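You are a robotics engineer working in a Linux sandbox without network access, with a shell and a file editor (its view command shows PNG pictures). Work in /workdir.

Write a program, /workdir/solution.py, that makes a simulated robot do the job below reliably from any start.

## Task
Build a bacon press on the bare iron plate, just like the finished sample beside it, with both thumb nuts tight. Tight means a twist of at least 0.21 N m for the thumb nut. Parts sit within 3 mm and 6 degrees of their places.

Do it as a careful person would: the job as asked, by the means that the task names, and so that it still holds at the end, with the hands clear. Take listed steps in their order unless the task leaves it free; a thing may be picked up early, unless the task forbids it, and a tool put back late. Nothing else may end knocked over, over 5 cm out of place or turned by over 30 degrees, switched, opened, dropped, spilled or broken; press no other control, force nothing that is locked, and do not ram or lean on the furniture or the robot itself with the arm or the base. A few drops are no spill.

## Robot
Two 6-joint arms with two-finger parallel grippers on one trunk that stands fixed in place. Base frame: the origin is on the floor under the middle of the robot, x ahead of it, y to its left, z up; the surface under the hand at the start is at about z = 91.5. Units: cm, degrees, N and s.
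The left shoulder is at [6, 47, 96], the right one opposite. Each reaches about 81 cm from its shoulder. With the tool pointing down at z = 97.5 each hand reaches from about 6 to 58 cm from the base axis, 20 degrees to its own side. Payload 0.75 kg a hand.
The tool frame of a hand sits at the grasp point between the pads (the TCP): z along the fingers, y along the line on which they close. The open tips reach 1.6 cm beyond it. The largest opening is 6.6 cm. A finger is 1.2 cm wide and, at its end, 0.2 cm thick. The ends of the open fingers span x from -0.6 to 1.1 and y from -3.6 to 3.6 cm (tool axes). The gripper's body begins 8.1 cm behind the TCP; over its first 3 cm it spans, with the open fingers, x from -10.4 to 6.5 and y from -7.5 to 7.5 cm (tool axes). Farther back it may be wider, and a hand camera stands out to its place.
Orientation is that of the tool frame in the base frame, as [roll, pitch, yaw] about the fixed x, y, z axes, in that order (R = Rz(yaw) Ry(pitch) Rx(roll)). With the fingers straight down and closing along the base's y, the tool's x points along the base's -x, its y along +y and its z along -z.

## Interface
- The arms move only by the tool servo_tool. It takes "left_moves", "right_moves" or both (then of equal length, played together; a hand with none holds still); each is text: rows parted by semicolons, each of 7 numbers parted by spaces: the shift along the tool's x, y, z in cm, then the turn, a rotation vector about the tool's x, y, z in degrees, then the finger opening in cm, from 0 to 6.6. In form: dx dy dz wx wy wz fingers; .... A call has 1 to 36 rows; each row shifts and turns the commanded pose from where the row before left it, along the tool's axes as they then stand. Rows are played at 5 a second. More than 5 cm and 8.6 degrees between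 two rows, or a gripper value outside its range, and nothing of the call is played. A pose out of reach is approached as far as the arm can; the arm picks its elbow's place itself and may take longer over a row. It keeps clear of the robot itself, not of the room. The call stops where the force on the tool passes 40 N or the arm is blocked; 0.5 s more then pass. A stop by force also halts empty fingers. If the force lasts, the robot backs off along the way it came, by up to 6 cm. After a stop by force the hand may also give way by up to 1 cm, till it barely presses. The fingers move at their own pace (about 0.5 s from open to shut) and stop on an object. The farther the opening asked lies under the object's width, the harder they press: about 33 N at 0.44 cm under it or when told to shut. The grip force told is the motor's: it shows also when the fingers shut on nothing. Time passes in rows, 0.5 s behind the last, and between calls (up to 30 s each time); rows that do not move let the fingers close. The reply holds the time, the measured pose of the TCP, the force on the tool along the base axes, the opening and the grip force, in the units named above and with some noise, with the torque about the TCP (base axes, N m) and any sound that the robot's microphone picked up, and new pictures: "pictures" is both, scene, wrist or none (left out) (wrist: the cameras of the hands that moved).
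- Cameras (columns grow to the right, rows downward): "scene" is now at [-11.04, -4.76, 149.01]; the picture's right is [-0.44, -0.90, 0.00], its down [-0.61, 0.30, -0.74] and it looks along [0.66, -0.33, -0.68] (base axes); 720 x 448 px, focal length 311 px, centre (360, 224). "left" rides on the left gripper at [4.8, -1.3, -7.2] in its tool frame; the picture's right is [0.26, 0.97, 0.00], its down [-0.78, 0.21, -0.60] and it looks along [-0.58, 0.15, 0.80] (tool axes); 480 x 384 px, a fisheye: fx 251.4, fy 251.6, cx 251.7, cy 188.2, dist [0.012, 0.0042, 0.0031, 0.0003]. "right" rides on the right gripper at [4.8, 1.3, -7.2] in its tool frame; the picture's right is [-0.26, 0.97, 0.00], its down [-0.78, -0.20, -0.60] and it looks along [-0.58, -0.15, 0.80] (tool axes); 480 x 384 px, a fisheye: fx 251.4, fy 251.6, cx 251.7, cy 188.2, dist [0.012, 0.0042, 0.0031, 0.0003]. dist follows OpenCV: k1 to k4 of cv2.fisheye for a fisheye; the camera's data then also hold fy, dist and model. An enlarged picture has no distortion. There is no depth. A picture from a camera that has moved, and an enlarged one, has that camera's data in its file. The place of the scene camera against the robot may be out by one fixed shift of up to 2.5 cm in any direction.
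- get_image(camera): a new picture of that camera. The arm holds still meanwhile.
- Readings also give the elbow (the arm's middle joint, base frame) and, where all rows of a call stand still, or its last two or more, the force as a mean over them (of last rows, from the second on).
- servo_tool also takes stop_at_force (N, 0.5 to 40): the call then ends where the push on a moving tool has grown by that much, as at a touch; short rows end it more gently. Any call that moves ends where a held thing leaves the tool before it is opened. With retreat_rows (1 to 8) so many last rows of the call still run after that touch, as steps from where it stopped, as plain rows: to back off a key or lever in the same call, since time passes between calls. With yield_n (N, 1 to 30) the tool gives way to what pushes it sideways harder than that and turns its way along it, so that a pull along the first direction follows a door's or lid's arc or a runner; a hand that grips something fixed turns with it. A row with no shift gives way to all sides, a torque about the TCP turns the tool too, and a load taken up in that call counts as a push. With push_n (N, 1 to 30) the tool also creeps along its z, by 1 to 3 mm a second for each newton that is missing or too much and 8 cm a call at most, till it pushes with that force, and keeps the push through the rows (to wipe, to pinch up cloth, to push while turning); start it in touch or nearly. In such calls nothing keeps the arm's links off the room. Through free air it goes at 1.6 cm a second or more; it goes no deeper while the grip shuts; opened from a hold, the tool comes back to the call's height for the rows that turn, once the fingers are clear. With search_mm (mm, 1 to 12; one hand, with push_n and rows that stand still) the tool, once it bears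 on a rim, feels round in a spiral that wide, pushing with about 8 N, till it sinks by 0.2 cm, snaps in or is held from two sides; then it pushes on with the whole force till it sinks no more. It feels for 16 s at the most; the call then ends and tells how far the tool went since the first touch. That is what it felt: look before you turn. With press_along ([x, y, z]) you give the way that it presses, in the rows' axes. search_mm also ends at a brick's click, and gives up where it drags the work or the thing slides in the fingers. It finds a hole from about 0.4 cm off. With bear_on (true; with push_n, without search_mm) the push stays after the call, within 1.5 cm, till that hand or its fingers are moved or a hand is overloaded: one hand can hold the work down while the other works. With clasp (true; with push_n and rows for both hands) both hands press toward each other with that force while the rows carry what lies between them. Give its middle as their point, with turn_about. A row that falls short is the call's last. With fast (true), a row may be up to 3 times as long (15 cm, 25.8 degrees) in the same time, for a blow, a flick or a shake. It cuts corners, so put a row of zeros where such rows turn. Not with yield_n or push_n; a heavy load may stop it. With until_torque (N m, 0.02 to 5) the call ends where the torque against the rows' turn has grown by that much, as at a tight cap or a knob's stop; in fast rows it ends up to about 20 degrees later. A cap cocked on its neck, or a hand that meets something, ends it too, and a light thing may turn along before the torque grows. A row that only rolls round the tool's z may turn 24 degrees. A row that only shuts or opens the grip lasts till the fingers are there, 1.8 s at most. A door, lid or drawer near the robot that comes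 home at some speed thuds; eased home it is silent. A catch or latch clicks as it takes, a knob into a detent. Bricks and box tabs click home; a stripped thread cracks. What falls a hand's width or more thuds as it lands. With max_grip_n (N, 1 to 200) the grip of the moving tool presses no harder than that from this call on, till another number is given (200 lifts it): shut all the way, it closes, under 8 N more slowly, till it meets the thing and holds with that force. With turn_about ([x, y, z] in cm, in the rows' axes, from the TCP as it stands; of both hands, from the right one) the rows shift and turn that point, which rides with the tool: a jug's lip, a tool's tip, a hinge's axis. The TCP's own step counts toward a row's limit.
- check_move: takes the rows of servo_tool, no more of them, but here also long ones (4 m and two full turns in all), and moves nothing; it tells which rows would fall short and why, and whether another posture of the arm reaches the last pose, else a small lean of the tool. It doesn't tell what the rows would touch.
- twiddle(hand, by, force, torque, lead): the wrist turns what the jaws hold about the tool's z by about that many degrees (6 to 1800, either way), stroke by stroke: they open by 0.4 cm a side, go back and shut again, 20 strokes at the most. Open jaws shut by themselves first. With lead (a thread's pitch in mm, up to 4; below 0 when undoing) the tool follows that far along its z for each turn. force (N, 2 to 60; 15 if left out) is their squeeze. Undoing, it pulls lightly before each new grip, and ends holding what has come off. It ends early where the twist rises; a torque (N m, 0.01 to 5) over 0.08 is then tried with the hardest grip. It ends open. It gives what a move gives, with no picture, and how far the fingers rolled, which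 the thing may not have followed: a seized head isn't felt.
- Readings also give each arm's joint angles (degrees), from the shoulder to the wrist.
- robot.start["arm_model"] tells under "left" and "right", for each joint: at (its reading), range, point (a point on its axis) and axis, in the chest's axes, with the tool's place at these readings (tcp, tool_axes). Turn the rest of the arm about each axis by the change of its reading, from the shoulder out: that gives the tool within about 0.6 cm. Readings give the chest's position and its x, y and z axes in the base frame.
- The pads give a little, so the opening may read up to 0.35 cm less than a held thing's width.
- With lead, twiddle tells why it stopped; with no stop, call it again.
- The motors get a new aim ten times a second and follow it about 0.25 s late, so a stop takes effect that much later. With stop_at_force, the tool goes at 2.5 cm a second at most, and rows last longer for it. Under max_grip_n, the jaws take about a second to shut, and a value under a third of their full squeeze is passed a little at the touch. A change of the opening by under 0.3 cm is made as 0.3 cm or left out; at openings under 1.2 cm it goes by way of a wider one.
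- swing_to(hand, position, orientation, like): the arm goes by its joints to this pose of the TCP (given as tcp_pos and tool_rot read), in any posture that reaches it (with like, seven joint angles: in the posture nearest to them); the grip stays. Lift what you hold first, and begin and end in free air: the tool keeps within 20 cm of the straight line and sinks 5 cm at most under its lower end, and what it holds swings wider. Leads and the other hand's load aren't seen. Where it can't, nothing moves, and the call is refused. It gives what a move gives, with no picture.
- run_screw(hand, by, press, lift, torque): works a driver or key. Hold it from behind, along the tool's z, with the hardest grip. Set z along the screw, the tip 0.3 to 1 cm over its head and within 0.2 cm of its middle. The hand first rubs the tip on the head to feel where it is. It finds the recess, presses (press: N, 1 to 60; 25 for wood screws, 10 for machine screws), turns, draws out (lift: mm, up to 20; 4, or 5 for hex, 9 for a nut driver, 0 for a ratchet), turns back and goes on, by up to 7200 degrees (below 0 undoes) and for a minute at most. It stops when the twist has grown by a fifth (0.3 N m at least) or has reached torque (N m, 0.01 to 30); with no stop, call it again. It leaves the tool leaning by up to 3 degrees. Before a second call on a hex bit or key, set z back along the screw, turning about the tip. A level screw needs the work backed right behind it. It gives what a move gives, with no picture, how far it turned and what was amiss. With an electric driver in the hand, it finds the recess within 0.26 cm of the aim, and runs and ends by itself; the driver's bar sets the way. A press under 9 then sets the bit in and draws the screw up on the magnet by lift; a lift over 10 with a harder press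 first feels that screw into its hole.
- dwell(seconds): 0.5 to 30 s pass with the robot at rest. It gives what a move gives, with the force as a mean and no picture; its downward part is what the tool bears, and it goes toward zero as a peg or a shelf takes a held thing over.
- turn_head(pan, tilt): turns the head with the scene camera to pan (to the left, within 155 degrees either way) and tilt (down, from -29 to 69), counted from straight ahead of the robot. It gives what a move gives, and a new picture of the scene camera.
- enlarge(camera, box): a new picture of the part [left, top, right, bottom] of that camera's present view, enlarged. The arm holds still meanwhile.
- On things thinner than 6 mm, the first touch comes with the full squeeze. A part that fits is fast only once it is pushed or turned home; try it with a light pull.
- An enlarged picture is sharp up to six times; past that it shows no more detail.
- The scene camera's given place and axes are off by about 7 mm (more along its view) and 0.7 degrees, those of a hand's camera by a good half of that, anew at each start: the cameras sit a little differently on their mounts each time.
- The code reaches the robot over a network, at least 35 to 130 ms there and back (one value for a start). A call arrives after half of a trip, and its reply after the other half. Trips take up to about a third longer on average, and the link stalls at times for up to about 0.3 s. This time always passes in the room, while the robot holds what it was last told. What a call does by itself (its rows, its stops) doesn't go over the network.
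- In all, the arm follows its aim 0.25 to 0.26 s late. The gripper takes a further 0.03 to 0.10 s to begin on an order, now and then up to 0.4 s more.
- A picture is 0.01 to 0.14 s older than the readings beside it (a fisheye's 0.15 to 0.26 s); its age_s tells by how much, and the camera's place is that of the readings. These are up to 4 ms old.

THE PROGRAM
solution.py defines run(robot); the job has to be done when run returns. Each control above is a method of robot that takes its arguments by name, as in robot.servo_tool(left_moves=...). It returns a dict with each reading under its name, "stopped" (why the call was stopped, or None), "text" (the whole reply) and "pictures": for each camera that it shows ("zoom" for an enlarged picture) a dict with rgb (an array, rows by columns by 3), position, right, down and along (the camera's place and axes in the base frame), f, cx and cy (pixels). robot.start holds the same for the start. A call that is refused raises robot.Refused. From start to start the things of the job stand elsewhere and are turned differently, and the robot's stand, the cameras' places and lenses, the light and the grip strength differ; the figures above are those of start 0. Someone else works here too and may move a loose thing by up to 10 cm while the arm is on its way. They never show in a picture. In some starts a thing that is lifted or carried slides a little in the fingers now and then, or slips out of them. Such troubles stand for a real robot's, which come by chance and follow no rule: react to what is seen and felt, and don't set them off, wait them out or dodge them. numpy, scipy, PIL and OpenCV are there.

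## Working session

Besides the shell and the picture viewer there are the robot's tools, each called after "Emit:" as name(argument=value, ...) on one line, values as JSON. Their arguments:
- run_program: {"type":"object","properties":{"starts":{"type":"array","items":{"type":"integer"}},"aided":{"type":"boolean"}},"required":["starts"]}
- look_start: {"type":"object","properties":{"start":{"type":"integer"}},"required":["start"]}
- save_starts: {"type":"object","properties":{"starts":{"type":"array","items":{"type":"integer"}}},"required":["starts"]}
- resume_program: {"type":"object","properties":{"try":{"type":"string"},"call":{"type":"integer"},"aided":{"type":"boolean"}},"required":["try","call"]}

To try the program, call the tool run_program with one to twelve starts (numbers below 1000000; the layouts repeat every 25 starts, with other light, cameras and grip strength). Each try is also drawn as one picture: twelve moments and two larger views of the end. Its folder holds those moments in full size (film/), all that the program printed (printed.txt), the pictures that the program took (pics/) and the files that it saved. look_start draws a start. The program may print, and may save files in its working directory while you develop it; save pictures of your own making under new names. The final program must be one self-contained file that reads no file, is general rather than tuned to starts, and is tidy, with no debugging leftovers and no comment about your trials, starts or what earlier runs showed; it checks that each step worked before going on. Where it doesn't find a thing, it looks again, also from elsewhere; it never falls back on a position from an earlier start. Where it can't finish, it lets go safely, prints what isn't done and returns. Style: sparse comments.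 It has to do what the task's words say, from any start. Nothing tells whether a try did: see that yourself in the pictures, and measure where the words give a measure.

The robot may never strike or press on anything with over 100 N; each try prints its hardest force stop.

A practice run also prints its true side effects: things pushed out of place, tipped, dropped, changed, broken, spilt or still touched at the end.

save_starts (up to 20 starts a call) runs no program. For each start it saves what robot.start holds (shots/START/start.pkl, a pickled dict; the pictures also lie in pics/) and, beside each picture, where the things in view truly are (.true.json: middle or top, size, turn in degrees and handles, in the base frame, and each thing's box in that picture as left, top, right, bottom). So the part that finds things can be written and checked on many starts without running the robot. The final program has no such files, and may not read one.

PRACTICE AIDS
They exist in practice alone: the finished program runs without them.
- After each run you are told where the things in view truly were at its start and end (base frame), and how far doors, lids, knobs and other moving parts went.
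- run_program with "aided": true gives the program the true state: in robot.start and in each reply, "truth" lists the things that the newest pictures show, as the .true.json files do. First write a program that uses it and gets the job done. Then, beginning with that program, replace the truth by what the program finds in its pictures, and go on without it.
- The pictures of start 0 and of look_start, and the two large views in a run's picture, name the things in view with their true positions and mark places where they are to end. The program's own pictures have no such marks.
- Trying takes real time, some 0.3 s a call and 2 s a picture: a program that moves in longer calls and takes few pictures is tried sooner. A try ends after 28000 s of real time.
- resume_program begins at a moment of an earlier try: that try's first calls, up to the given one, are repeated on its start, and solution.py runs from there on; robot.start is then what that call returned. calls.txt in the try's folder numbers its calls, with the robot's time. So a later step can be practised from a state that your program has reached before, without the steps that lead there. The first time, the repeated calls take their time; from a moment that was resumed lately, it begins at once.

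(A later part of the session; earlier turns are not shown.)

Emit:
run_program(starts=[52,56,53,58,55,32,48,16,3,43,45,38], aided=true)

```text
start 52: the program ran to its end; ended at 1228 s after 844 calls; force stops 0; side effects: none; picture: runs/029_start52/film.png
truly, at the start (base frame, cm): bacon press plate middle [54.6, -0.7, 96.9], turned -172.0 degrees; press weight middle [50.8, 20.3, 92.1], turned -81.0 degrees; copper heat shield middle [42.8, 18.0, 92.0], turned 91.0 degrees; walnut grip middle [59.1, -19.4, 92.5], turned -96.0 degrees; steel spacer middle [41.4, 3.2, 93.2], turned -69.0 degrees; brass ferrule middle [51.7, -18.1, 92.3], turned 85.0 degrees; steel spacer middle [46.4, -17.6, 93.2], turned 158.0 degrees; brass ferrule middle [55.9, -34.3, 92.3], turned 111.0 degrees; thumb nut middle [38.8, -1.1, 92.2], turned -1.0 degrees; thumb nut middle [40.8, -10.5, 92.2], turned 26.0 degrees; finished sample press middle [61.5, 17.5, 97.1], turned -90.0 degrees
truly, at the end (base frame, cm): bacon press plate middle [43.4, -31.1, 96.9], turned -118.0 degrees; press weight middle [43.5, -31.1, 93.3], turned 62.0 degrees; copper heat shield middle [43.4, -31.0, 97.0], turned -118.0 degrees; walnut grip middle [43.4, -31.2, 100.1], turned -118.0 degrees; steel spacer middle [45.7, -26.9, 95.6], turned -46.0 degrees; brass ferrule middle [45.6, -27.0, 98.3], turned -156.0 degrees; steel spacer middle [41.2, -35.2, 95.6], turned 130.0 degrees; brass ferrule middle [41.2, -35.3, 98.3], turned -162.0 degrees; thumb nut middle [45.6, -26.9, 101.8], turned -32.0 degrees; thumb nut middle [41.2, -35.2, 101.8], turned -37.0 degrees
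Setback: r (stopped in row 4 : the held thing left the tool; the commanded pose is now the
Setback: the weight is not where it was.
Setback: r (stopped in row 5 : the held thing left the tool; the commanded pose is now the
Setback: r (stopped in row 5 : the held thing left the tool; the commanded pose is now the
The press is built and both nuts are tight.

start 56: the program ran to its end; ended at 966 s after 704 calls; force stops 0; side effects: none; picture: runs/029_start56/film.png
truly, at the start (base frame, cm): bacon press plate middle [45.1, -8.3, 96.9], turned -89.0 degrees; press weight middle [46.0, 10.7, 92.1], turned 90.0 degrees; copper heat shield middle [37.5, 13.7, 92.0], turned -114.0 degrees; walnut grip middle [48.8, -28.4, 92.5], turned -76.0 degrees; steel spacer middle [37.2, -31.1, 93.2], turned -109.0 degrees; brass ferrule middle [36.0, -25.7, 92.3], turned 144.0 degrees; steel spacer middle [58.9, -11.5, 93.2], turned 175.0 degrees; brass ferrule middle [55.8, -24.2, 92.3], turned -39.0 degrees; thumb nut middle [34.1, -5.9, 92.2], turned -125.0 degrees; thumb nut middle [35.9, -20.8, 92.2], turned 137.0 degrees
truly, at the end (base frame, cm): bacon press plate middle [45.3, -25.7, 96.9], turned -87.0 degrees; press weight middle [45.2, -25.7, 93.3], turned -87.0 degrees; copper heat shield middle [45.4, -25.6, 97.0], turned -87.0 degrees; walnut grip middle [45.2, -25.6, 100.1], turned -87.0 degrees; steel spacer middle [45.5, -30.4, 95.6], turned 94.0 degrees; brass ferrule middle [45.5, -30.3, 98.3], turned 64.0 degrees; steel spacer middle [45.0, -21.0, 95.6], turned 174.0 degrees; brass ferrule middle [45.1, -20.9, 98.3], turned -108.0 degrees; thumb nut middle [45.6, -30.3, 101.8], turned 164.0 degrees; thumb nut middle [45.0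, -21.0, 101.8], turned -45.0 degrees
The press is built and both nuts are tight.

start 53: the program ran to its end; ended at 1408 s after 1105 calls; force stops 0; side effects: none; picture: runs/029_start53/film.png
truly, at the start (base frame, cm): bacon press plate middle [50.0, -4.9, 96.9], turned -180.0 degrees; press weight middle [44.4, 9.6, 92.1], turned -105.0 degrees; copper heat shield middle [33.5, 15.4, 92.0], turned -84.0 degrees; walnut grip middle [48.2, -21.6, 92.5], turned -67.0 degrees; steel spacer middle [37.0, -14.2, 93.2], turned 173.0 degrees; brass ferrule middle [46.1, -34.6, 92.3], turned 71.0 degrees; steel spacer middle [61.1, -20.2, 93.2], turned -150.0 degrees; brass ferrule middle [33.1, -18.7, 92.3], turned -130.0 degrees; thumb nut middle [37.0, 3.7, 92.2], turned -92.0 degrees; thumb nut middle [36.5, -1.7, 92.2], turned -119.0 degrees; finished sample press middle [56.5, 12.5, 97.1], turned -90.0 degrees
truly, at the end (base frame, cm): bacon press plate middle [40.9, -24.2, 96.9], turned -133.0 degrees; press weight middle [40.9, -24.3, 93.3], turned 47.0 degrees; copper heat shield middle [40.9, -24.1, 97.0], turned -132.0 degrees; walnut grip middle [41.0, -24.2, 100.1], turned -133.0 degrees; steel spacer middle [37.7, -27.7, 95.6], turned -145.0 degrees; brass ferrule middle [37.7, -27.6, 98.3], turned 85.0 degrees; steel spacer middle [44.1, -20.8, 95.6], turned -128.0 degrees; brass ferrule middle [44.2, -20.8, 98.3], turned -144.0 degrees; thumb nut middle [44.1, -20.8, 101.8], turned -147.0 degrees; thumb nut middle [37.7, -27.6, 101.8], turned 159.0 degrees
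Setback: r (stopped in row 10 : the held thing left the tool; the commanded pose is now th
Setback: the weight sticks on the stud.
Setback: r (stopped in row 4 : the held thing left the tool; the commanded pose is now the
Setback: r (stopped in row 12 : the held thing left the tool; the commanded pose is now th
Setback: r (stopped in row 10 : the held thing left the tool; the commanded pose is now th
Setback: the nut is not where it was.
The press is built and both nuts are tight.

start 58: the program ran to its end; ended at 1306 s after 912 calls; force stops 0; side effects: none; picture: runs/029_start58/film.png
truly, at the start (base frame, cm): bacon press plate middle [48.6, -10.6, 96.9], turned 88.0 degrees; press weight middle [47.8, 8.6, 92.1], turned -80.0 degrees; copper heat shield middle [40.0, 10.5, 92.0], turned -88.0 degrees; walnut grip middle [58.0, -28.0, 92.5], turned -92.0 degrees; steel spacer middle [48.2, -36.9, 93.2], turned -77.0 degrees; brass ferrule middle [45.8, -30.7, 92.3], turned -125.0 degrees; steel spacer middle [59.2, -13.4, 93.2], turned 85.0 degrees; brass ferrule middle [38.6, -17.5, 92.3], turned -98.0 degrees; thumb nut middle [38.6, -9.8, 92.2], turned -34.0 degrees; thumb nut middle [47.0, -23.3, 92.2], turned 95.0 degrees
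truly, at the end (base frame, cm): bacon press plate middle [45.6, -29.1, 96.9], turned 87.0 degrees; press weight middle [45.7, -29.1, 93.3], turned -93.0 degrees; copper heat shield middle [45.7, -29.1, 97.0], turned -93.0 degrees; walnut grip middle [45.7, -29.0, 100.1], turned -93.0 degrees; brass ferrule middle [45.9, -24.3, 98.3], turned -115.0 degrees; thumb nut middle [45.9, -24.4, 101.8], turned -91.0 degrees; thumb nut middle [45.4, -33.8, 101.8], turned 177.0 degrees
Setback: r (stopped in row 4 : the held thing left the tool; the commanded pose is now the
Setback: the weight is not where it was.
Setback: the weight is not where it was.
Setback: the weight is not where it was.
Setback: the weight is not where it was.
Setback: the spacer is not where it was.
The press is built and both nuts are tight.

start 55: the program ran to its end; ended at 1126 s after 811 calls; force stops 0; side effects: none; picture: runs/029_start55/film.png
truly, at the start (base frame, cm): bacon press plate middle [44.2, -2.7, 96.9], turned -84.0 degrees; press weight middle [44.6, 19.3, 92.1], turned 78.0 degrees; copper heat shield middle [35.4, 18.7, 92.0], turned -106.0 degrees; walnut grip middle [43.0, -21.7, 92.5], turned -97.0 degrees; steel spacer middle [49.3, -32.8, 93.2], turned 38.0 degrees; brass ferrule middle [60.9, -3.0, 92.3], turned -157.0 degrees; steel spacer middle [33.2, -14.1, 93.2], turned -34.0 degrees; brass ferrule middle [43.1, -33.0, 92.3], turned 27.0 degrees; thumb nut middle [35.3, 3.2, 92.2], turned 174.0 degrees; thumb nut middle [30.0, -1.1, 92.2], turned -101.0 degrees
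truly, at the end (base frame, cm): bacon press plate middle [39.1, -19.8, 96.9], turned -84.0 degrees; press weight middle [39.1, -19.9, 93.3], turned 96.0 degrees; copper heat shield middle [39.0, -19.9, 97.0], turned 96.0 degrees; walnut grip middle [39.0, -19.9, 100.1], turned -84.0 degrees; steel spacer middle [39.5, -24.5, 95.6], turned 55.0 degrees; brass ferrule middle [38.6, -15.2, 98.3], turned -121.0 degrees; steel spacer middle [38.6, -15.2, 95.6], turned -33.0 degrees; brass ferrule middle [39.5, -24.6, 98.3], turned 36.0 degrees; thumb nut middle [38.6, -15.2, 101.8], turned 110.0 degrees; thumb nut middle [39.6, -24.5, 101.8], turned -168.0 degrees
Setback: the spacer is not where it was.
The press is built and both nuts are tight.

start 32: the program ran to its end; ended at 1130 s after 823 calls; force stops 0; side effects: none; picture: runs/029_start32/film.png
truly, at the start (base frame, cm): bacon press plate middle [52.5, 2.3, 96.9], turned -154.0 degrees; press weight middle [43.5, 19.5, 92.1], turned -76.0 degrees; copper heat shield middle [32.9, 27.1, 92.0], turned 79.0 degrees; walnut grip middle [46.4, -17.0, 92.5], turned -125.0 degrees; steel spacer middle [45.4, -26.8, 93.2], turned 40.0 degrees; brass ferrule middle [35.1, 2.7, 92.3], turned -128.0 degrees; steel spacer middle [31.9, -11.2, 93.2], turned 15.0 degrees; brass ferrule middle [35.9, -30.2, 92.3], turned 147.0 degrees; thumb nut middle [29.7, 17.0, 92.2], turned -5.0 degrees; thumb nut middle [38.7, -4.2, 92.2], turned 32.0 degrees; finished sample press middle [56.5, 22.5, 97.1], turned -90.0 degrees
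truly, at the end (base frame, cm): bacon press plate middle [39.0, -23.3, 96.9], turned -124.0 degrees; press weight middle [39.1, -23.3, 93.3], turned -124.0 degrees; copper heat shield middle [39.0, -23.2, 97.0], turned -125.0 degrees; walnut grip middle [38.9, -23.2, 100.1], turned -124.0 degrees; steel spacer middle [36.4, -27.2, 95.6], turned 44.0 degrees; brass ferrule middle [41.6, -19.4, 98.3], turned -147.0 degrees; brass ferrule middle [36.4, -27.2, 98.3], turned 144.0 degrees; thumb nut middle [41.6, -19.4, 101.8], turned -75.0 degrees; thumb nut middle [36.4, -27.2, 101.8], turned -25.0 degrees; finished sample press middle [56.5, 22.5, 97.1], turned -90.0 degrees
Setback: the weight is not where it was.
Setback: r (stopped in row 4 : the held thing left the tool; the commanded pose is now the
The press is built and both nuts are tight.

start 48: the program ran to its end; ended at 1069 s after 804 calls; force stops 0; side effects: none; picture: runs/029_start48/film.png
truly, at the start (base frame, cm): bacon press plate middle [52.0, -7.1, 96.9], turned -2.0 degrees; press weight middle [44.6, 15.4, 92.1], turned -65.0 degrees; copper heat shield middle [35.5, 19.7, 92.0], turned -86.0 degrees; walnut grip middle [43.0, -24.6, 92.5], turned -94.0 degrees; steel spacer middle [53.8, -17.6, 93.2], turned 43.0 degrees; brass ferrule middle [32.8, -22.4, 92.3], turned -67.0 degrees; steel spacer middle [39.4, -14.8, 93.2], turned 98.0 degrees; brass ferrule middle [38.0, -34.8, 92.3], turned 28.0 degrees; thumb nut middle [41.1, 4.7, 92.2], turned 51.0 degrees; thumb nut middle [38.1, -4.2, 92.2], turned 71.0 degrees; finished sample press middle [56.5, 17.5, 97.1], turned -90.0 degrees
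truly, at the end (base frame, cm): bacon press plate middle [42.4, -28.5, 96.9], turned 53.0 degrees; press weight middle [42.5, -28.5, 93.3], turned -127.0 degrees; copper heat shield middle [42.4, -28.4, 97.0], turned -126.0 degrees; walnut grip middle [42.4, -28.4, 100.1], turned -126.0 degrees; steel spacer middle [39.6, -32.3, 95.6], turned 33.0 degrees; brass ferrule middle [45.2, -24.8, 98.3], turned -80.0 degrees; steel spacer middle [45.2, -24.8, 95.6], turned 139.0 degrees; brass ferrule middle [39.6, -32.3, 98.3], turned 26.0 degrees; thumb nut middle [45.2, -24.7, 101.8], turned -23.0 degrees; thumb nut middle [39.6, -32.3, 101.8], turned 5.0 degrees
Setback: r (stopped in row 8 : the held thing left the tool; the commanded pose is now the
The press is built and both nuts are tight.

start 16: the program ran to its end; ended at 3122 s after 2478 calls; force stops 0; side effects: none; picture: runs/029_start16/film.png
truly, at the start (base frame, cm): bacon press plate middle [57.3, 4.3, 96.9], turned -176.0 degrees; press weight middle [48.3, 26.1, 92.1], turned 130.0 degrees; copper heat shield middle [37.9, 27.9, 92.0], turned 86.0 degrees; walnut grip middle [41.5, -17.7, 92.5], turned -118.0 degrees; steel spacer middle [40.9, 7.9, 93.2], turned 176.0 degrees; brass ferrule middle [53.9, -5.1, 92.3], turned 7.0 degrees; steel spacer middle [62.3, -17.8, 93.2], turned -4.0 degrees; brass ferrule middle [40.8, 15.4, 92.3], turned 76.0 degrees; thumb nut middle [46.6, 15.1, 92.2], turned 114.0 degrees; thumb nut middle [36.1, -2.3, 92.2], turned -125.0 degrees; finished sample press middle [61.5, 22.5, 97.1], turned -90.0 degrees
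truly, at the end (base frame, cm): bacon press plate middle [43.2, -29.9, 96.9], turned -114.0 degrees; press weight middle [50.2, -33.3, 92.8], turned 49.0 degrees; copper heat shield middle [37.9, 27.9, 92.0], turned 86.0 degrees; walnut grip middle [44.0, -53.5, 92.5], turned -156.0 degrees; steel spacer middle [41.5, 7.2, 92.4], turned -158.0 degrees; brass ferrule middle [53.4, -57.2, 92.3], turned -48.0 degrees; steel spacer middle [47.4, -59.2, 93.2], turned -49.0 degrees; brass ferrule middle [40.8, 15.4, 92.3], turned 76.0 degrees; thumb nut middle [46.6, 15.1, 92.2], turned 114.0 degrees; thumb nut middle [36.1, -2.3, 92.2], turned -125.0 degrees
Setback: r (stopped in row 5 : the held thing left the tool; the commanded pose is now the
Setback: r (stopped in row 6 : the held thing left the tool; the commanded pose is now the
Setback: r (stopped in row 8 : the held thing left the tool; the commanded pose is now the
Setback: r (stopped in row 4 : the held thing left the tool; the commanded pose is now the
Setback: r (stopped in row 4 : the held thing left the tool; the commanded pose is now the
Giving up: too much has gone wrong
Not done: mounting a weight, mounting a spacer, mounting a spacer, mounting a shield, moun

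start 3: the program ran to its end; ended at 1039 s after 766 calls; force stops 0; side effects: none; picture: runs/029_start3/film.png
truly, at the start (base frame, cm): bacon press plate middle [50.0, -4.9, 96.9], turned -180.0 degrees; press weight middle [44.4, 9.6, 92.1], turned -105.0 degrees; copper heat shield middle [33.5, 15.4, 92.0], turned -84.0 degrees; walnut grip middle [48.2, -21.6, 92.5], turned -67.0 degrees; steel spacer middle [37.0, -14.2, 93.2], turned 173.0 degrees; brass ferrule middle [46.1, -34.6, 92.3], turned 71.0 degrees; steel spacer middle [61.1, -20.2, 93.2], turned -150.0 degrees; brass ferrule middle [33.1, -18.7, 92.3], turned -130.0 degrees; thumb nut middle [37.0, 3.7, 92.2], turned -92.0 degrees; thumb nut middle [36.5, -1.7, 92.2], turned -119.0 degrees
truly, at the end (base frame, cm): bacon press plate middle [40.6, -23.7, 96.9], turned -131.0 degrees; press weight middle [40.7, -23.7, 93.3], turned 49.0 degrees; copper heat shield middle [40.7, -23.7, 97.0], turned -131.0 degrees; walnut grip middle [40.6, -23.7, 100.1], turned -131.0 degrees; steel spacer middle [37.6, -27.2, 95.6], turned -144.0 degrees; brass ferrule middle [37.5, -27.3, 98.3], turned 86.0 degrees; steel spacer middle [43.7, -20.1, 95.6], turned -125.0 degrees; brass ferrule middle [43.7, -20.1, 98.3], turned 175.0 degrees; thumb nut middle [43.7, -20.1, 101.8], turned -153.0 degrees; thumb nut middle [37.5, -27.2, 101.8], turned -165.0 degrees
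Setback: r (stopped in row 31 : the held thing left the tool; the commanded pose is now th
The press is built and both nuts are tight.

start 43: the program ran to its end; ended at 1168 s after 840 calls; force stops 0; side effects: none; picture: runs/029_start43/film.png
truly, at the start (base frame, cm): bacon press plate middle [52.1, -8.5, 96.9], turned -89.0 degrees; press weight middle [50.9, 17.2, 92.1], turned 77.0 degrees; copper heat shield middle [41.0, 15.2, 92.0], turned -101.0 degrees; walnut grip middle [62.2, -23.3, 92.5], turned -77.0 degrees; steel spacer middle [46.7, -23.2, 93.2], turned 83.0 degrees; brass ferrule middle [44.8, -37.6, 92.3], turned -161.0 degrees; steel spacer middle [39.0, -36.0, 93.2], turned 155.0 degrees; brass ferrule middle [38.2, -18.5, 92.3], turned -90.0 degrees; thumb nut middle [38.4, -12.6, 92.2], turned 161.0 degrees; thumb nut middle [38.6, -22.9, 92.2], turned 77.0 degrees
truly, at the end (base frame, cm): bacon press plate middle [47.5, -31.7, 96.9], turned -85.0 degrees; press weight middle [47.6, -31.6, 93.3], turned -85.0 degrees; copper heat shield middle [47.4, -31.7, 97.0], turned 96.0 degrees; walnut grip middle [47.4, -31.7, 100.1], turned -84.0 degrees; steel spacer middle [48.0, -36.3, 95.6], turned 88.0 degrees; brass ferrule middle [47.9, -36.3, 98.3], turned -162.0 degrees; steel spacer middle [47.0, -27.0, 95.6], turned 26.0 degrees; brass ferrule middle [47.0, -27.0, 98.3], turned -137.0 degrees; thumb nut middle [47.9, -36.3, 101.8], turned 91.0 degrees; thumb nut middle [47.0, -27.0, 101.8], turned -88.0 degrees
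The press is built and both nuts are tight.

start 45: the program ran to its end; ended at 1069 s after 779 calls; force stops 0; side effects: none; picture: runs/029_start45/film.png
truly, at the start (base frame, cm): bacon press plate middle [51.1, -11.8, 96.9], turned 95.0 degrees; press weight middle [44.1, 9.7, 92.1], turned 112.0 degrees; copper heat shield middle [34.2, 5.1, 92.0], turned -100.0 degrees; walnut grip middle [61.1, -23.1, 92.5], turned -98.0 degrees; steel spacer middle [36.4, -33.9, 93.2], turned 59.0 degrees; brass ferrule middle [49.1, -40.7, 92.3], turned -131.0 degrees; steel spacer middle [44.4, -44.2, 93.2], turned -129.0 degrees; brass ferrule middle [32.4, -11.0, 92.3], turned -87.0 degrees; thumb nut middle [35.9, -15.7, 92.2], turned -82.0 degrees; thumb nut middle [38.4, -5.1, 92.2], turned -8.0 degrees
truly, at the end (base frame, cm): bacon press plate middle [39.1, -23.8, 96.9], turned 79.0 degrees; press weight middle [39.1, -23.9, 93.3], turned 78.0 degrees; copper heat shield middle [39.2, -23.8, 97.0], turned -102.0 degrees; walnut grip middle [39.3, -23.7, 100.1], turned -101.0 degrees; steel spacer middle [40.0, -19.2, 95.6], turned 73.0 degrees; brass ferrule middle [38.3, -28.4, 98.3], turned -114.0 degrees; steel spacer middle [38.2, -28.5, 95.6], turned -115.0 degrees; brass ferrule middle [40.1, -19.2, 98.3], turned -104.0 degrees; thumb nut middle [40.1, -19.2, 101.8], turned -130.0 degrees; thumb nut middle [38.2, -28.4, 101.8], turned -69.0 degrees
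Setback: the spacer is not where it was.
Setback: r (stopped in row 13 : the held thing left the tool; the commanded pose is now th
The press is built and both nuts are tight.

start 38: the program ran to its end; ended at 958 s after 740 calls; force stops 0; side effects: none; picture: runs/029_start38/film.png
truly, at the start (base frame, cm): bacon press plate middle [52.2, -14.0, 96.9], turned -2.0 degrees; press weight middle [46.3, 5.0, 92.1], turned -102.0 degrees; copper heat shield middle [35.8, 2.2, 92.0], turned -107.0 degrees; walnut grip middle [47.2, -33.2, 92.5], turned -76.0 degrees; steel spacer middle [33.3, -41.8, 93.2], turned -22.0 degrees; brass ferrule middle [45.4, -22.5, 92.3], turned -130.0 degrees; steel spacer middle [54.3, -27.1, 93.2], turned 156.0 degrees; brass ferrule middle [34.5, -32.0, 92.3], turned -8.0 degrees; thumb nut middle [39.5, -14.3, 92.2], turned -62.0 degrees; thumb nut middle [40.3, -24.3, 92.2], turned 172.0 degrees
truly, at the end (base frame, cm): bacon press plate middle [44.7, -32.4, 96.9], turned 57.0 degrees; press weight middle [44.7, -32.5, 93.3], turned -123.0 degrees; copper heat shield middle [44.7, -32.3, 97.0], turned -124.0 degrees; walnut grip middle [44.6, -32.4, 100.1], turned -123.0 degrees; steel spacer middle [42.1, -36.4, 95.6], turned 46.0 degrees; brass ferrule middle [42.1, -36.3, 98.3], turned -19.0 degrees; steel spacer middle [47.3, -28.5, 95.6], turned 139.0 degrees; brass ferrule middle [47.2, -28.5, 98.3], turned -118.0 degrees; thumb nut middle [42.1, -36.3, 101.8], turned -126.0 degrees; thumb nut middle [47.2, -28.4, 101.8], turned 122.0 degrees
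Setback: r (stopped in row 7 : the held thing left the tool; the commanded pose is now the
Setback: the spacer is not where it was.
The press is built and both nuts are tight.
```

```bash
cd /workdir && wc -l src/*.py && cat dev.py && cat stub.py && cat harness.py && ls runs | tail -15
```

```text
  227 src/a_geom.py
  162 src/b_vision.py
   82 src/c_belief.py
  264 src/d_arm.py
  127 src/e_survey.py
  205 src/f_watch.py
  268 src/g_plan.py
  246 src/h_build.py
  261 src/i_build.py
 1842 total
import pickle,glob,sys,time
def build():
    return ''.join(open(f).read() for f in sorted(glob.glob('/workdir/src/*.py')))
for _f in sorted(glob.glob('/workdir/src/*.py')): exec(compile(open(_f).read(),_f,'exec'))
np.set_printoptions(precision=2,suppress=True,linewidth=220)
def draw(view,sightings,scale=1):
    im=cv2.resize(np.clip(view.rgb,0,255).astype(np.uint8),None,fx=scale,fy=scale,interpolation=cv2.INTER_CUBIC)
    for s in sightings:
        if hasattr(s,'points'):
            for u,w in zip(*s.points): cv2.circle(im,tuple(np.round((u+.5)*scale*8-4).astype(int)),7,(0,255,0) if w>0.25 else (255,0,0),-1,cv2.LINE_AA,3)
    return im
def sheet(ims,cols,name='/workdir/pics/m.png'):
    h=max(i.shape[0] for i in ims); w=max(i.shape[1] for i in ims)
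    ims=[cv2.copyMakeBorder(i,0,h-i.shape[0],0,w-i.shape[1],0) for i in ims]
    while len(ims)%cols: ims.append(np.zeros((h,w,3),np.uint8))
    cv2.imwrite(name,np.vstack([np.hstack(ims[i:i+cols]) for i in range(0,len(ims),cols)])[...,::-1])
import sys; sys.path.insert(0,'/workdir')
from harness import *
def run(robot): main(robot)
# development wrapper: logs, overlays, truth comparisons, checkpoints
import dev, pickle, time, os, traceback, copy
from dev import *
class S: n=0; clock=0; truth={}; out=None; last=None; depth=0; t0=time.time(); B=None; pics=True; dir='.'
def say(*a):
    print('%4d %5.1f'%(S.n,S.clock),' '*S.depth+' '.join(str(x) for x in a),file=S.out,flush=True)
def enc(r):
    r=dict(r); r['pictures']={c:{**p,'rgb':cv2.imencode('.png',p['rgb'])[1]} for c,p in r.get('pictures',{}).items()}; return r
def dec(r):
    r=dict(r); r['pictures']={c:{**p,'rgb':cv2.imdecode(p['rgb'],1)} for c,p in r.get('pictures',{}).items()}; return r
def load(d):
    f=open(d+'/log.pk','rb'); L=[]
    while True:
        try: L.append(pickle.load(f))
        except EOFError: return L
def note(r):
    S.clock=r.get('clock',S.clock); S.last=r
    if r.get('truth'): S.truth=r['truth']
class Log:
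    def __init__(s,robot):
        s.r=robot; s.start=robot.start; s.Refused=robot.Refused; s.f=open('log.pk','wb'); pickle.dump((S.n,'start',{},enc(robot.start)),s.f); note(robot.start)
    def __getattr__(s,n):
        def f(**k):
            r=getattr(s.r,n)(**k); S.n+=1; pickle.dump((S.n,n,k,enc(r)),s.f); s.f.flush(); note(r)
            if r.get('stopped'): say('STOPPED',r['stopped'])
            for key in r:
                if 'sound' in key or 'heard' in key: say('SOUND',key,r[key])
            return r
        return f
class Replay:
    class Refused(Exception): pass
    def __init__(s,d):
        s.L={x[0]:x for x in load(d)}; s.start=dec(s.L[min(s.L)][3])
    def __getattr__(s,n):
        def f(**k):
            S.n+=1
            if S.n not in s.L or s.L[S.n][1]!=n: raise SystemExit('replay diverged at %d: %s'%(S.n,n))
            r=dec(s.L[S.n][3]); note(r); return r
        return f
def err(thing):
    T=thing.locate(); c=[t for t in S.truth if thing.name in t['name']]
    if not c: return ''
    t=min(c,key=lambda t:np.linalg.norm(np.array(t['centre'][:2])-T[:2,3]))
    m=apply(T,[0,0,t['size'][2]/2])
    return 'true %s err %s%s tilt %s/%.1f'%(np.array(t['centre']),m-t['centre'],'' if thing.shape.round else ' yaw %.1f'%(wrap(yaw_of(T)-t['yaw']*DEG,np.pi)/DEG),t['tilt'],np.arccos(min(1,T[2,2]))/DEG)
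def short(x):
    if isinstance(x,Arm): return x.side
    if isinstance(x,Thing): return x.kind+(str(x.xy.round(1)) if x.known else '?')
    if isinstance(x,np.ndarray) and x.shape==(4,4): return 'T%s'%x[:3,3].round(2)
    if isinstance(x,np.ndarray) and x.ndim==1 and len(x)>6: return str(x.round(2))
    if isinstance(x,(list,tuple)): return '('+','.join(short(y) for y in x[:7])+')'
    if isinstance(x,(float,np.floating)): return '%.2f'%x
    if callable(x): return 'f'
    return str(x)
def trace(cls,name,ret=False):
    f=getattr(cls,name)
    def g(self,*a,**k):
        if not ret: say(name,*[short(x) for x in a])
        S.depth+=1; t=time.process_time()
        try: r=f(self,*a,**k)
        finally: S.depth-=1
        if ret: say(name,short(a[0]) if a else '','->',short(r),'%.1fs'%(time.process_time()-t))
        return r
    setattr(cls,name,g)
for n in 'calibrate take put_down fetch_plate thread mount run_down let_go recover scout pull lower examine find_on_stud tighten'.split():
    if hasattr(Builder,n): trace(Builder,n)
for n in 'plan_mount plan_relay plan_righting hop seated wrench'.split(): trace(Builder,n,True)
_init=Sighting.__init__
def init(self,*a,**k): _init(self,*a,**k); S.sighting=self
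Sighting.__init__=init
_sight=Watcher.sight
def sight(self,arm,view,thing,*a,**k):
    _,T,cov=self.expect(arm,thing); r=_sight(self,arm,view,thing,*a,**k); s=S.sighting; d=between(T,s.T); _,T2,_=self.expect(arm,thing); e=between(T,T2)
    if s.score>0 or not a: say('see',thing.kind,'OK' if r else 'FAIL','%.2f %.2f'%(s.score,s.seen),'sd',np.sqrt(np.diag(cov)[:3]),'d',e[:3],(e[3:]/DEG).round(1),err(thing))
    if S.pics and s.score>0: cv2.imwrite(S.dir+'/s%04d_%s.jpg'%(S.n,thing.kind),draw(view,[s])[...,::-1])
    return r
Watcher.sight=sight
_fing=Watcher.look_at_fingers
def fing(self,arm):
    r=_fing(self,arm); d=between(arm.told_mount,self.belief.value[arm.mount]); say('fingers %.2f'%S.sighting.score,arm.told_mount[:3,:3]@d[:3],d[3:]/DEG); return r
Watcher.look_at_fingers=fing
_search=Watcher.search
def search(self,view,things,*a,**k):
    t=time.process_time(); r=_search(self,view,things,*a,**k)
    say('survey %.1fs real %d'%(time.process_time()-t,time.time()-S.t0),' '.join(short(t) for t in things))
    say('  offsets',*[self.belief.value[a.offsets]/DEG for a in self.arms],'scene',between(self.told_head,self.belief.value['scene'])[:3],'plate',err(self.plate) if self.plate.known else '')
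    im=np.clip(view.rgb,0,255).astype(np.uint8); im[~view.unclaimed]=im[~view.unclaimed]*[.7,1,.7]
    if S.pics: cv2.imwrite(S.dir+'/o%04d.jpg'%S.n,im[...,::-1])
    return r
Watcher.search=search
_follow=Arm.follow
def follow(self,path,*a,**k):
    try: return _follow(self,path,*a,**k)
    finally:
        T=self.locate(); say('go',self.side[0],len(path),T[:3,3],'miss',(T-self.locate(q=path[-1]))[:3,3],((self.q-path[-1])/DEG).round(1),'F',np.array(S.last.get(self.side+'_force',0)).round(0),'w',self.width)
Arm.follow=follow
_grip=Arm.grip
def grip(self,o,*a,**k):
    p=self.locate()[:3,3]; r=_grip(self,o,*a,**k); say('grip',o,'w',self.width,S.last.get(self.side+'_grasp_force'),'moved',self.locate()[:3,3]-p); return r
Arm.grip=grip
_print=print
dev.print=lambda *a: (say('PRINT',*a),S.said.append(1),len(S.said)>6 and 'Setback' in a[0] or _print(str(a[0]).replace('the right arm stopped','r').replace('(right hand)','')[:90]))
S.said=[]
def checkpoint(B):
    keep=B.robot,B.overview
    B.robot=B.right.robot=B.left.robot=B.overview=None
    pickle.dump((S.n,B),open(S.dir+'/ck%04d.pk'%S.n,'wb'))
    B.robot,B.overview=keep; B.right.robot=B.left.robot=B.robot
def restore(f,robot):
    S.n,B=pickle.load(open(f,'rb')); B.robot=B.right.robot=B.left.robot=robot
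    if not hasattr(B,'sought'):
        B.sought,B.setbacks,B.troubled,B.sample=[],0,False,B.things[1]
        for t in B.things+list(B.tips.values()): t.name=t.kind; t.doubtful=not t.known; t.__dict__.pop('shape',None)
    B.troubled=False; B.__dict__.setdefault('relaid',[])
    if not hasattr(B,'due'): B.due,B.idle_twists,B.fixed=[-2,-1,-2,-1],[0.04],[B.plate]+list(B.tight)
    return B
_survey=Watcher.survey
def survey(self): checkpoint(self); return _survey(self)
Watcher.survey=survey
def main(robot,ck=None,body=None):
    S.out=open('dev.txt','w')
    if ck: S.n=int(ck[-7:-3])
    robot=Log(robot); B=restore(ck,robot) if ck else Builder(robot)
    try:
        if body: body(B)
        else:
            try: B.work()
            except Hopeless as e: dev.print('Giving up: %s'%e)
            B.finish()
    except Exception:
        say(traceback.format_exc()); print(traceback.format_exc()[-160:])
    say('end real %d'%(time.time()-S.t0))
def offline(d,ck=None,body=None):
    S.out=sys.stdout; S.dir='/workdir/pics/off'; os.makedirs(S.dir,exist_ok=True); robot=Replay(d)
    B=restore(d+'/ck%04d.pk'%ck,robot) if ck else Builder(robot); S.B=B
    body(B) if body else B.work()
_roll=Arm.roll
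def roll(self,*a,**k):
    r=_roll(self,*a,**k); say('roll %.1f order %.1f twist %.2f'%(self.q[5]/DEG,self.order[5]/DEG,self.twist),self.locate()[:3,3],'w',self.width,[(t['centre'],t['yaw'],t['tilt']) for t in S.truth if ('nut' in t['name'] or 'plate' in t['name']) and t['centre'][2]>96]); return r
Arm.roll=roll

_identify=Watcher.identify
def identify(self,arm,part):
    S.fits=[]; _i=Sighting.__init__
    def i2(s,view,shape,*a,**k): _i(s,view,shape,*a,**k); S.fits.append((next(k for k in SHAPES if SHAPES[k] is shape),s,view))
    Sighting.__init__=i2
    try: return _identify(self,arm,part)
    finally:
        Sighting.__init__=_i; best={}
        for k,s,v in S.fits[:-1]:
            if k not in best or s.score>best[k].score: best[k]=s
        say('IDENT',part.kind,{k:'%.2f/%.2f'%(s.score,s.seen) for k,s in best.items()},err(part))
Watcher.identify=identify
_held=Handler.see_held
def held(self,arm,pushed=False):
    z=arm.held.locate()[2,3]-TABLE; r=_held(self,arm,pushed)
    if pushed: say('FELT',arm.held.kind,'%.2f seen %.2f'%(z,self.level(arm.held)))
    return r
Handler.see_held=held
028_start58
028_start59
028_start60
029_start16
029_start3
029_start32
029_start38
029_start43
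029_start45
029_start48
029_start52
029_start53
029_start55
029_start56
029_start58
```

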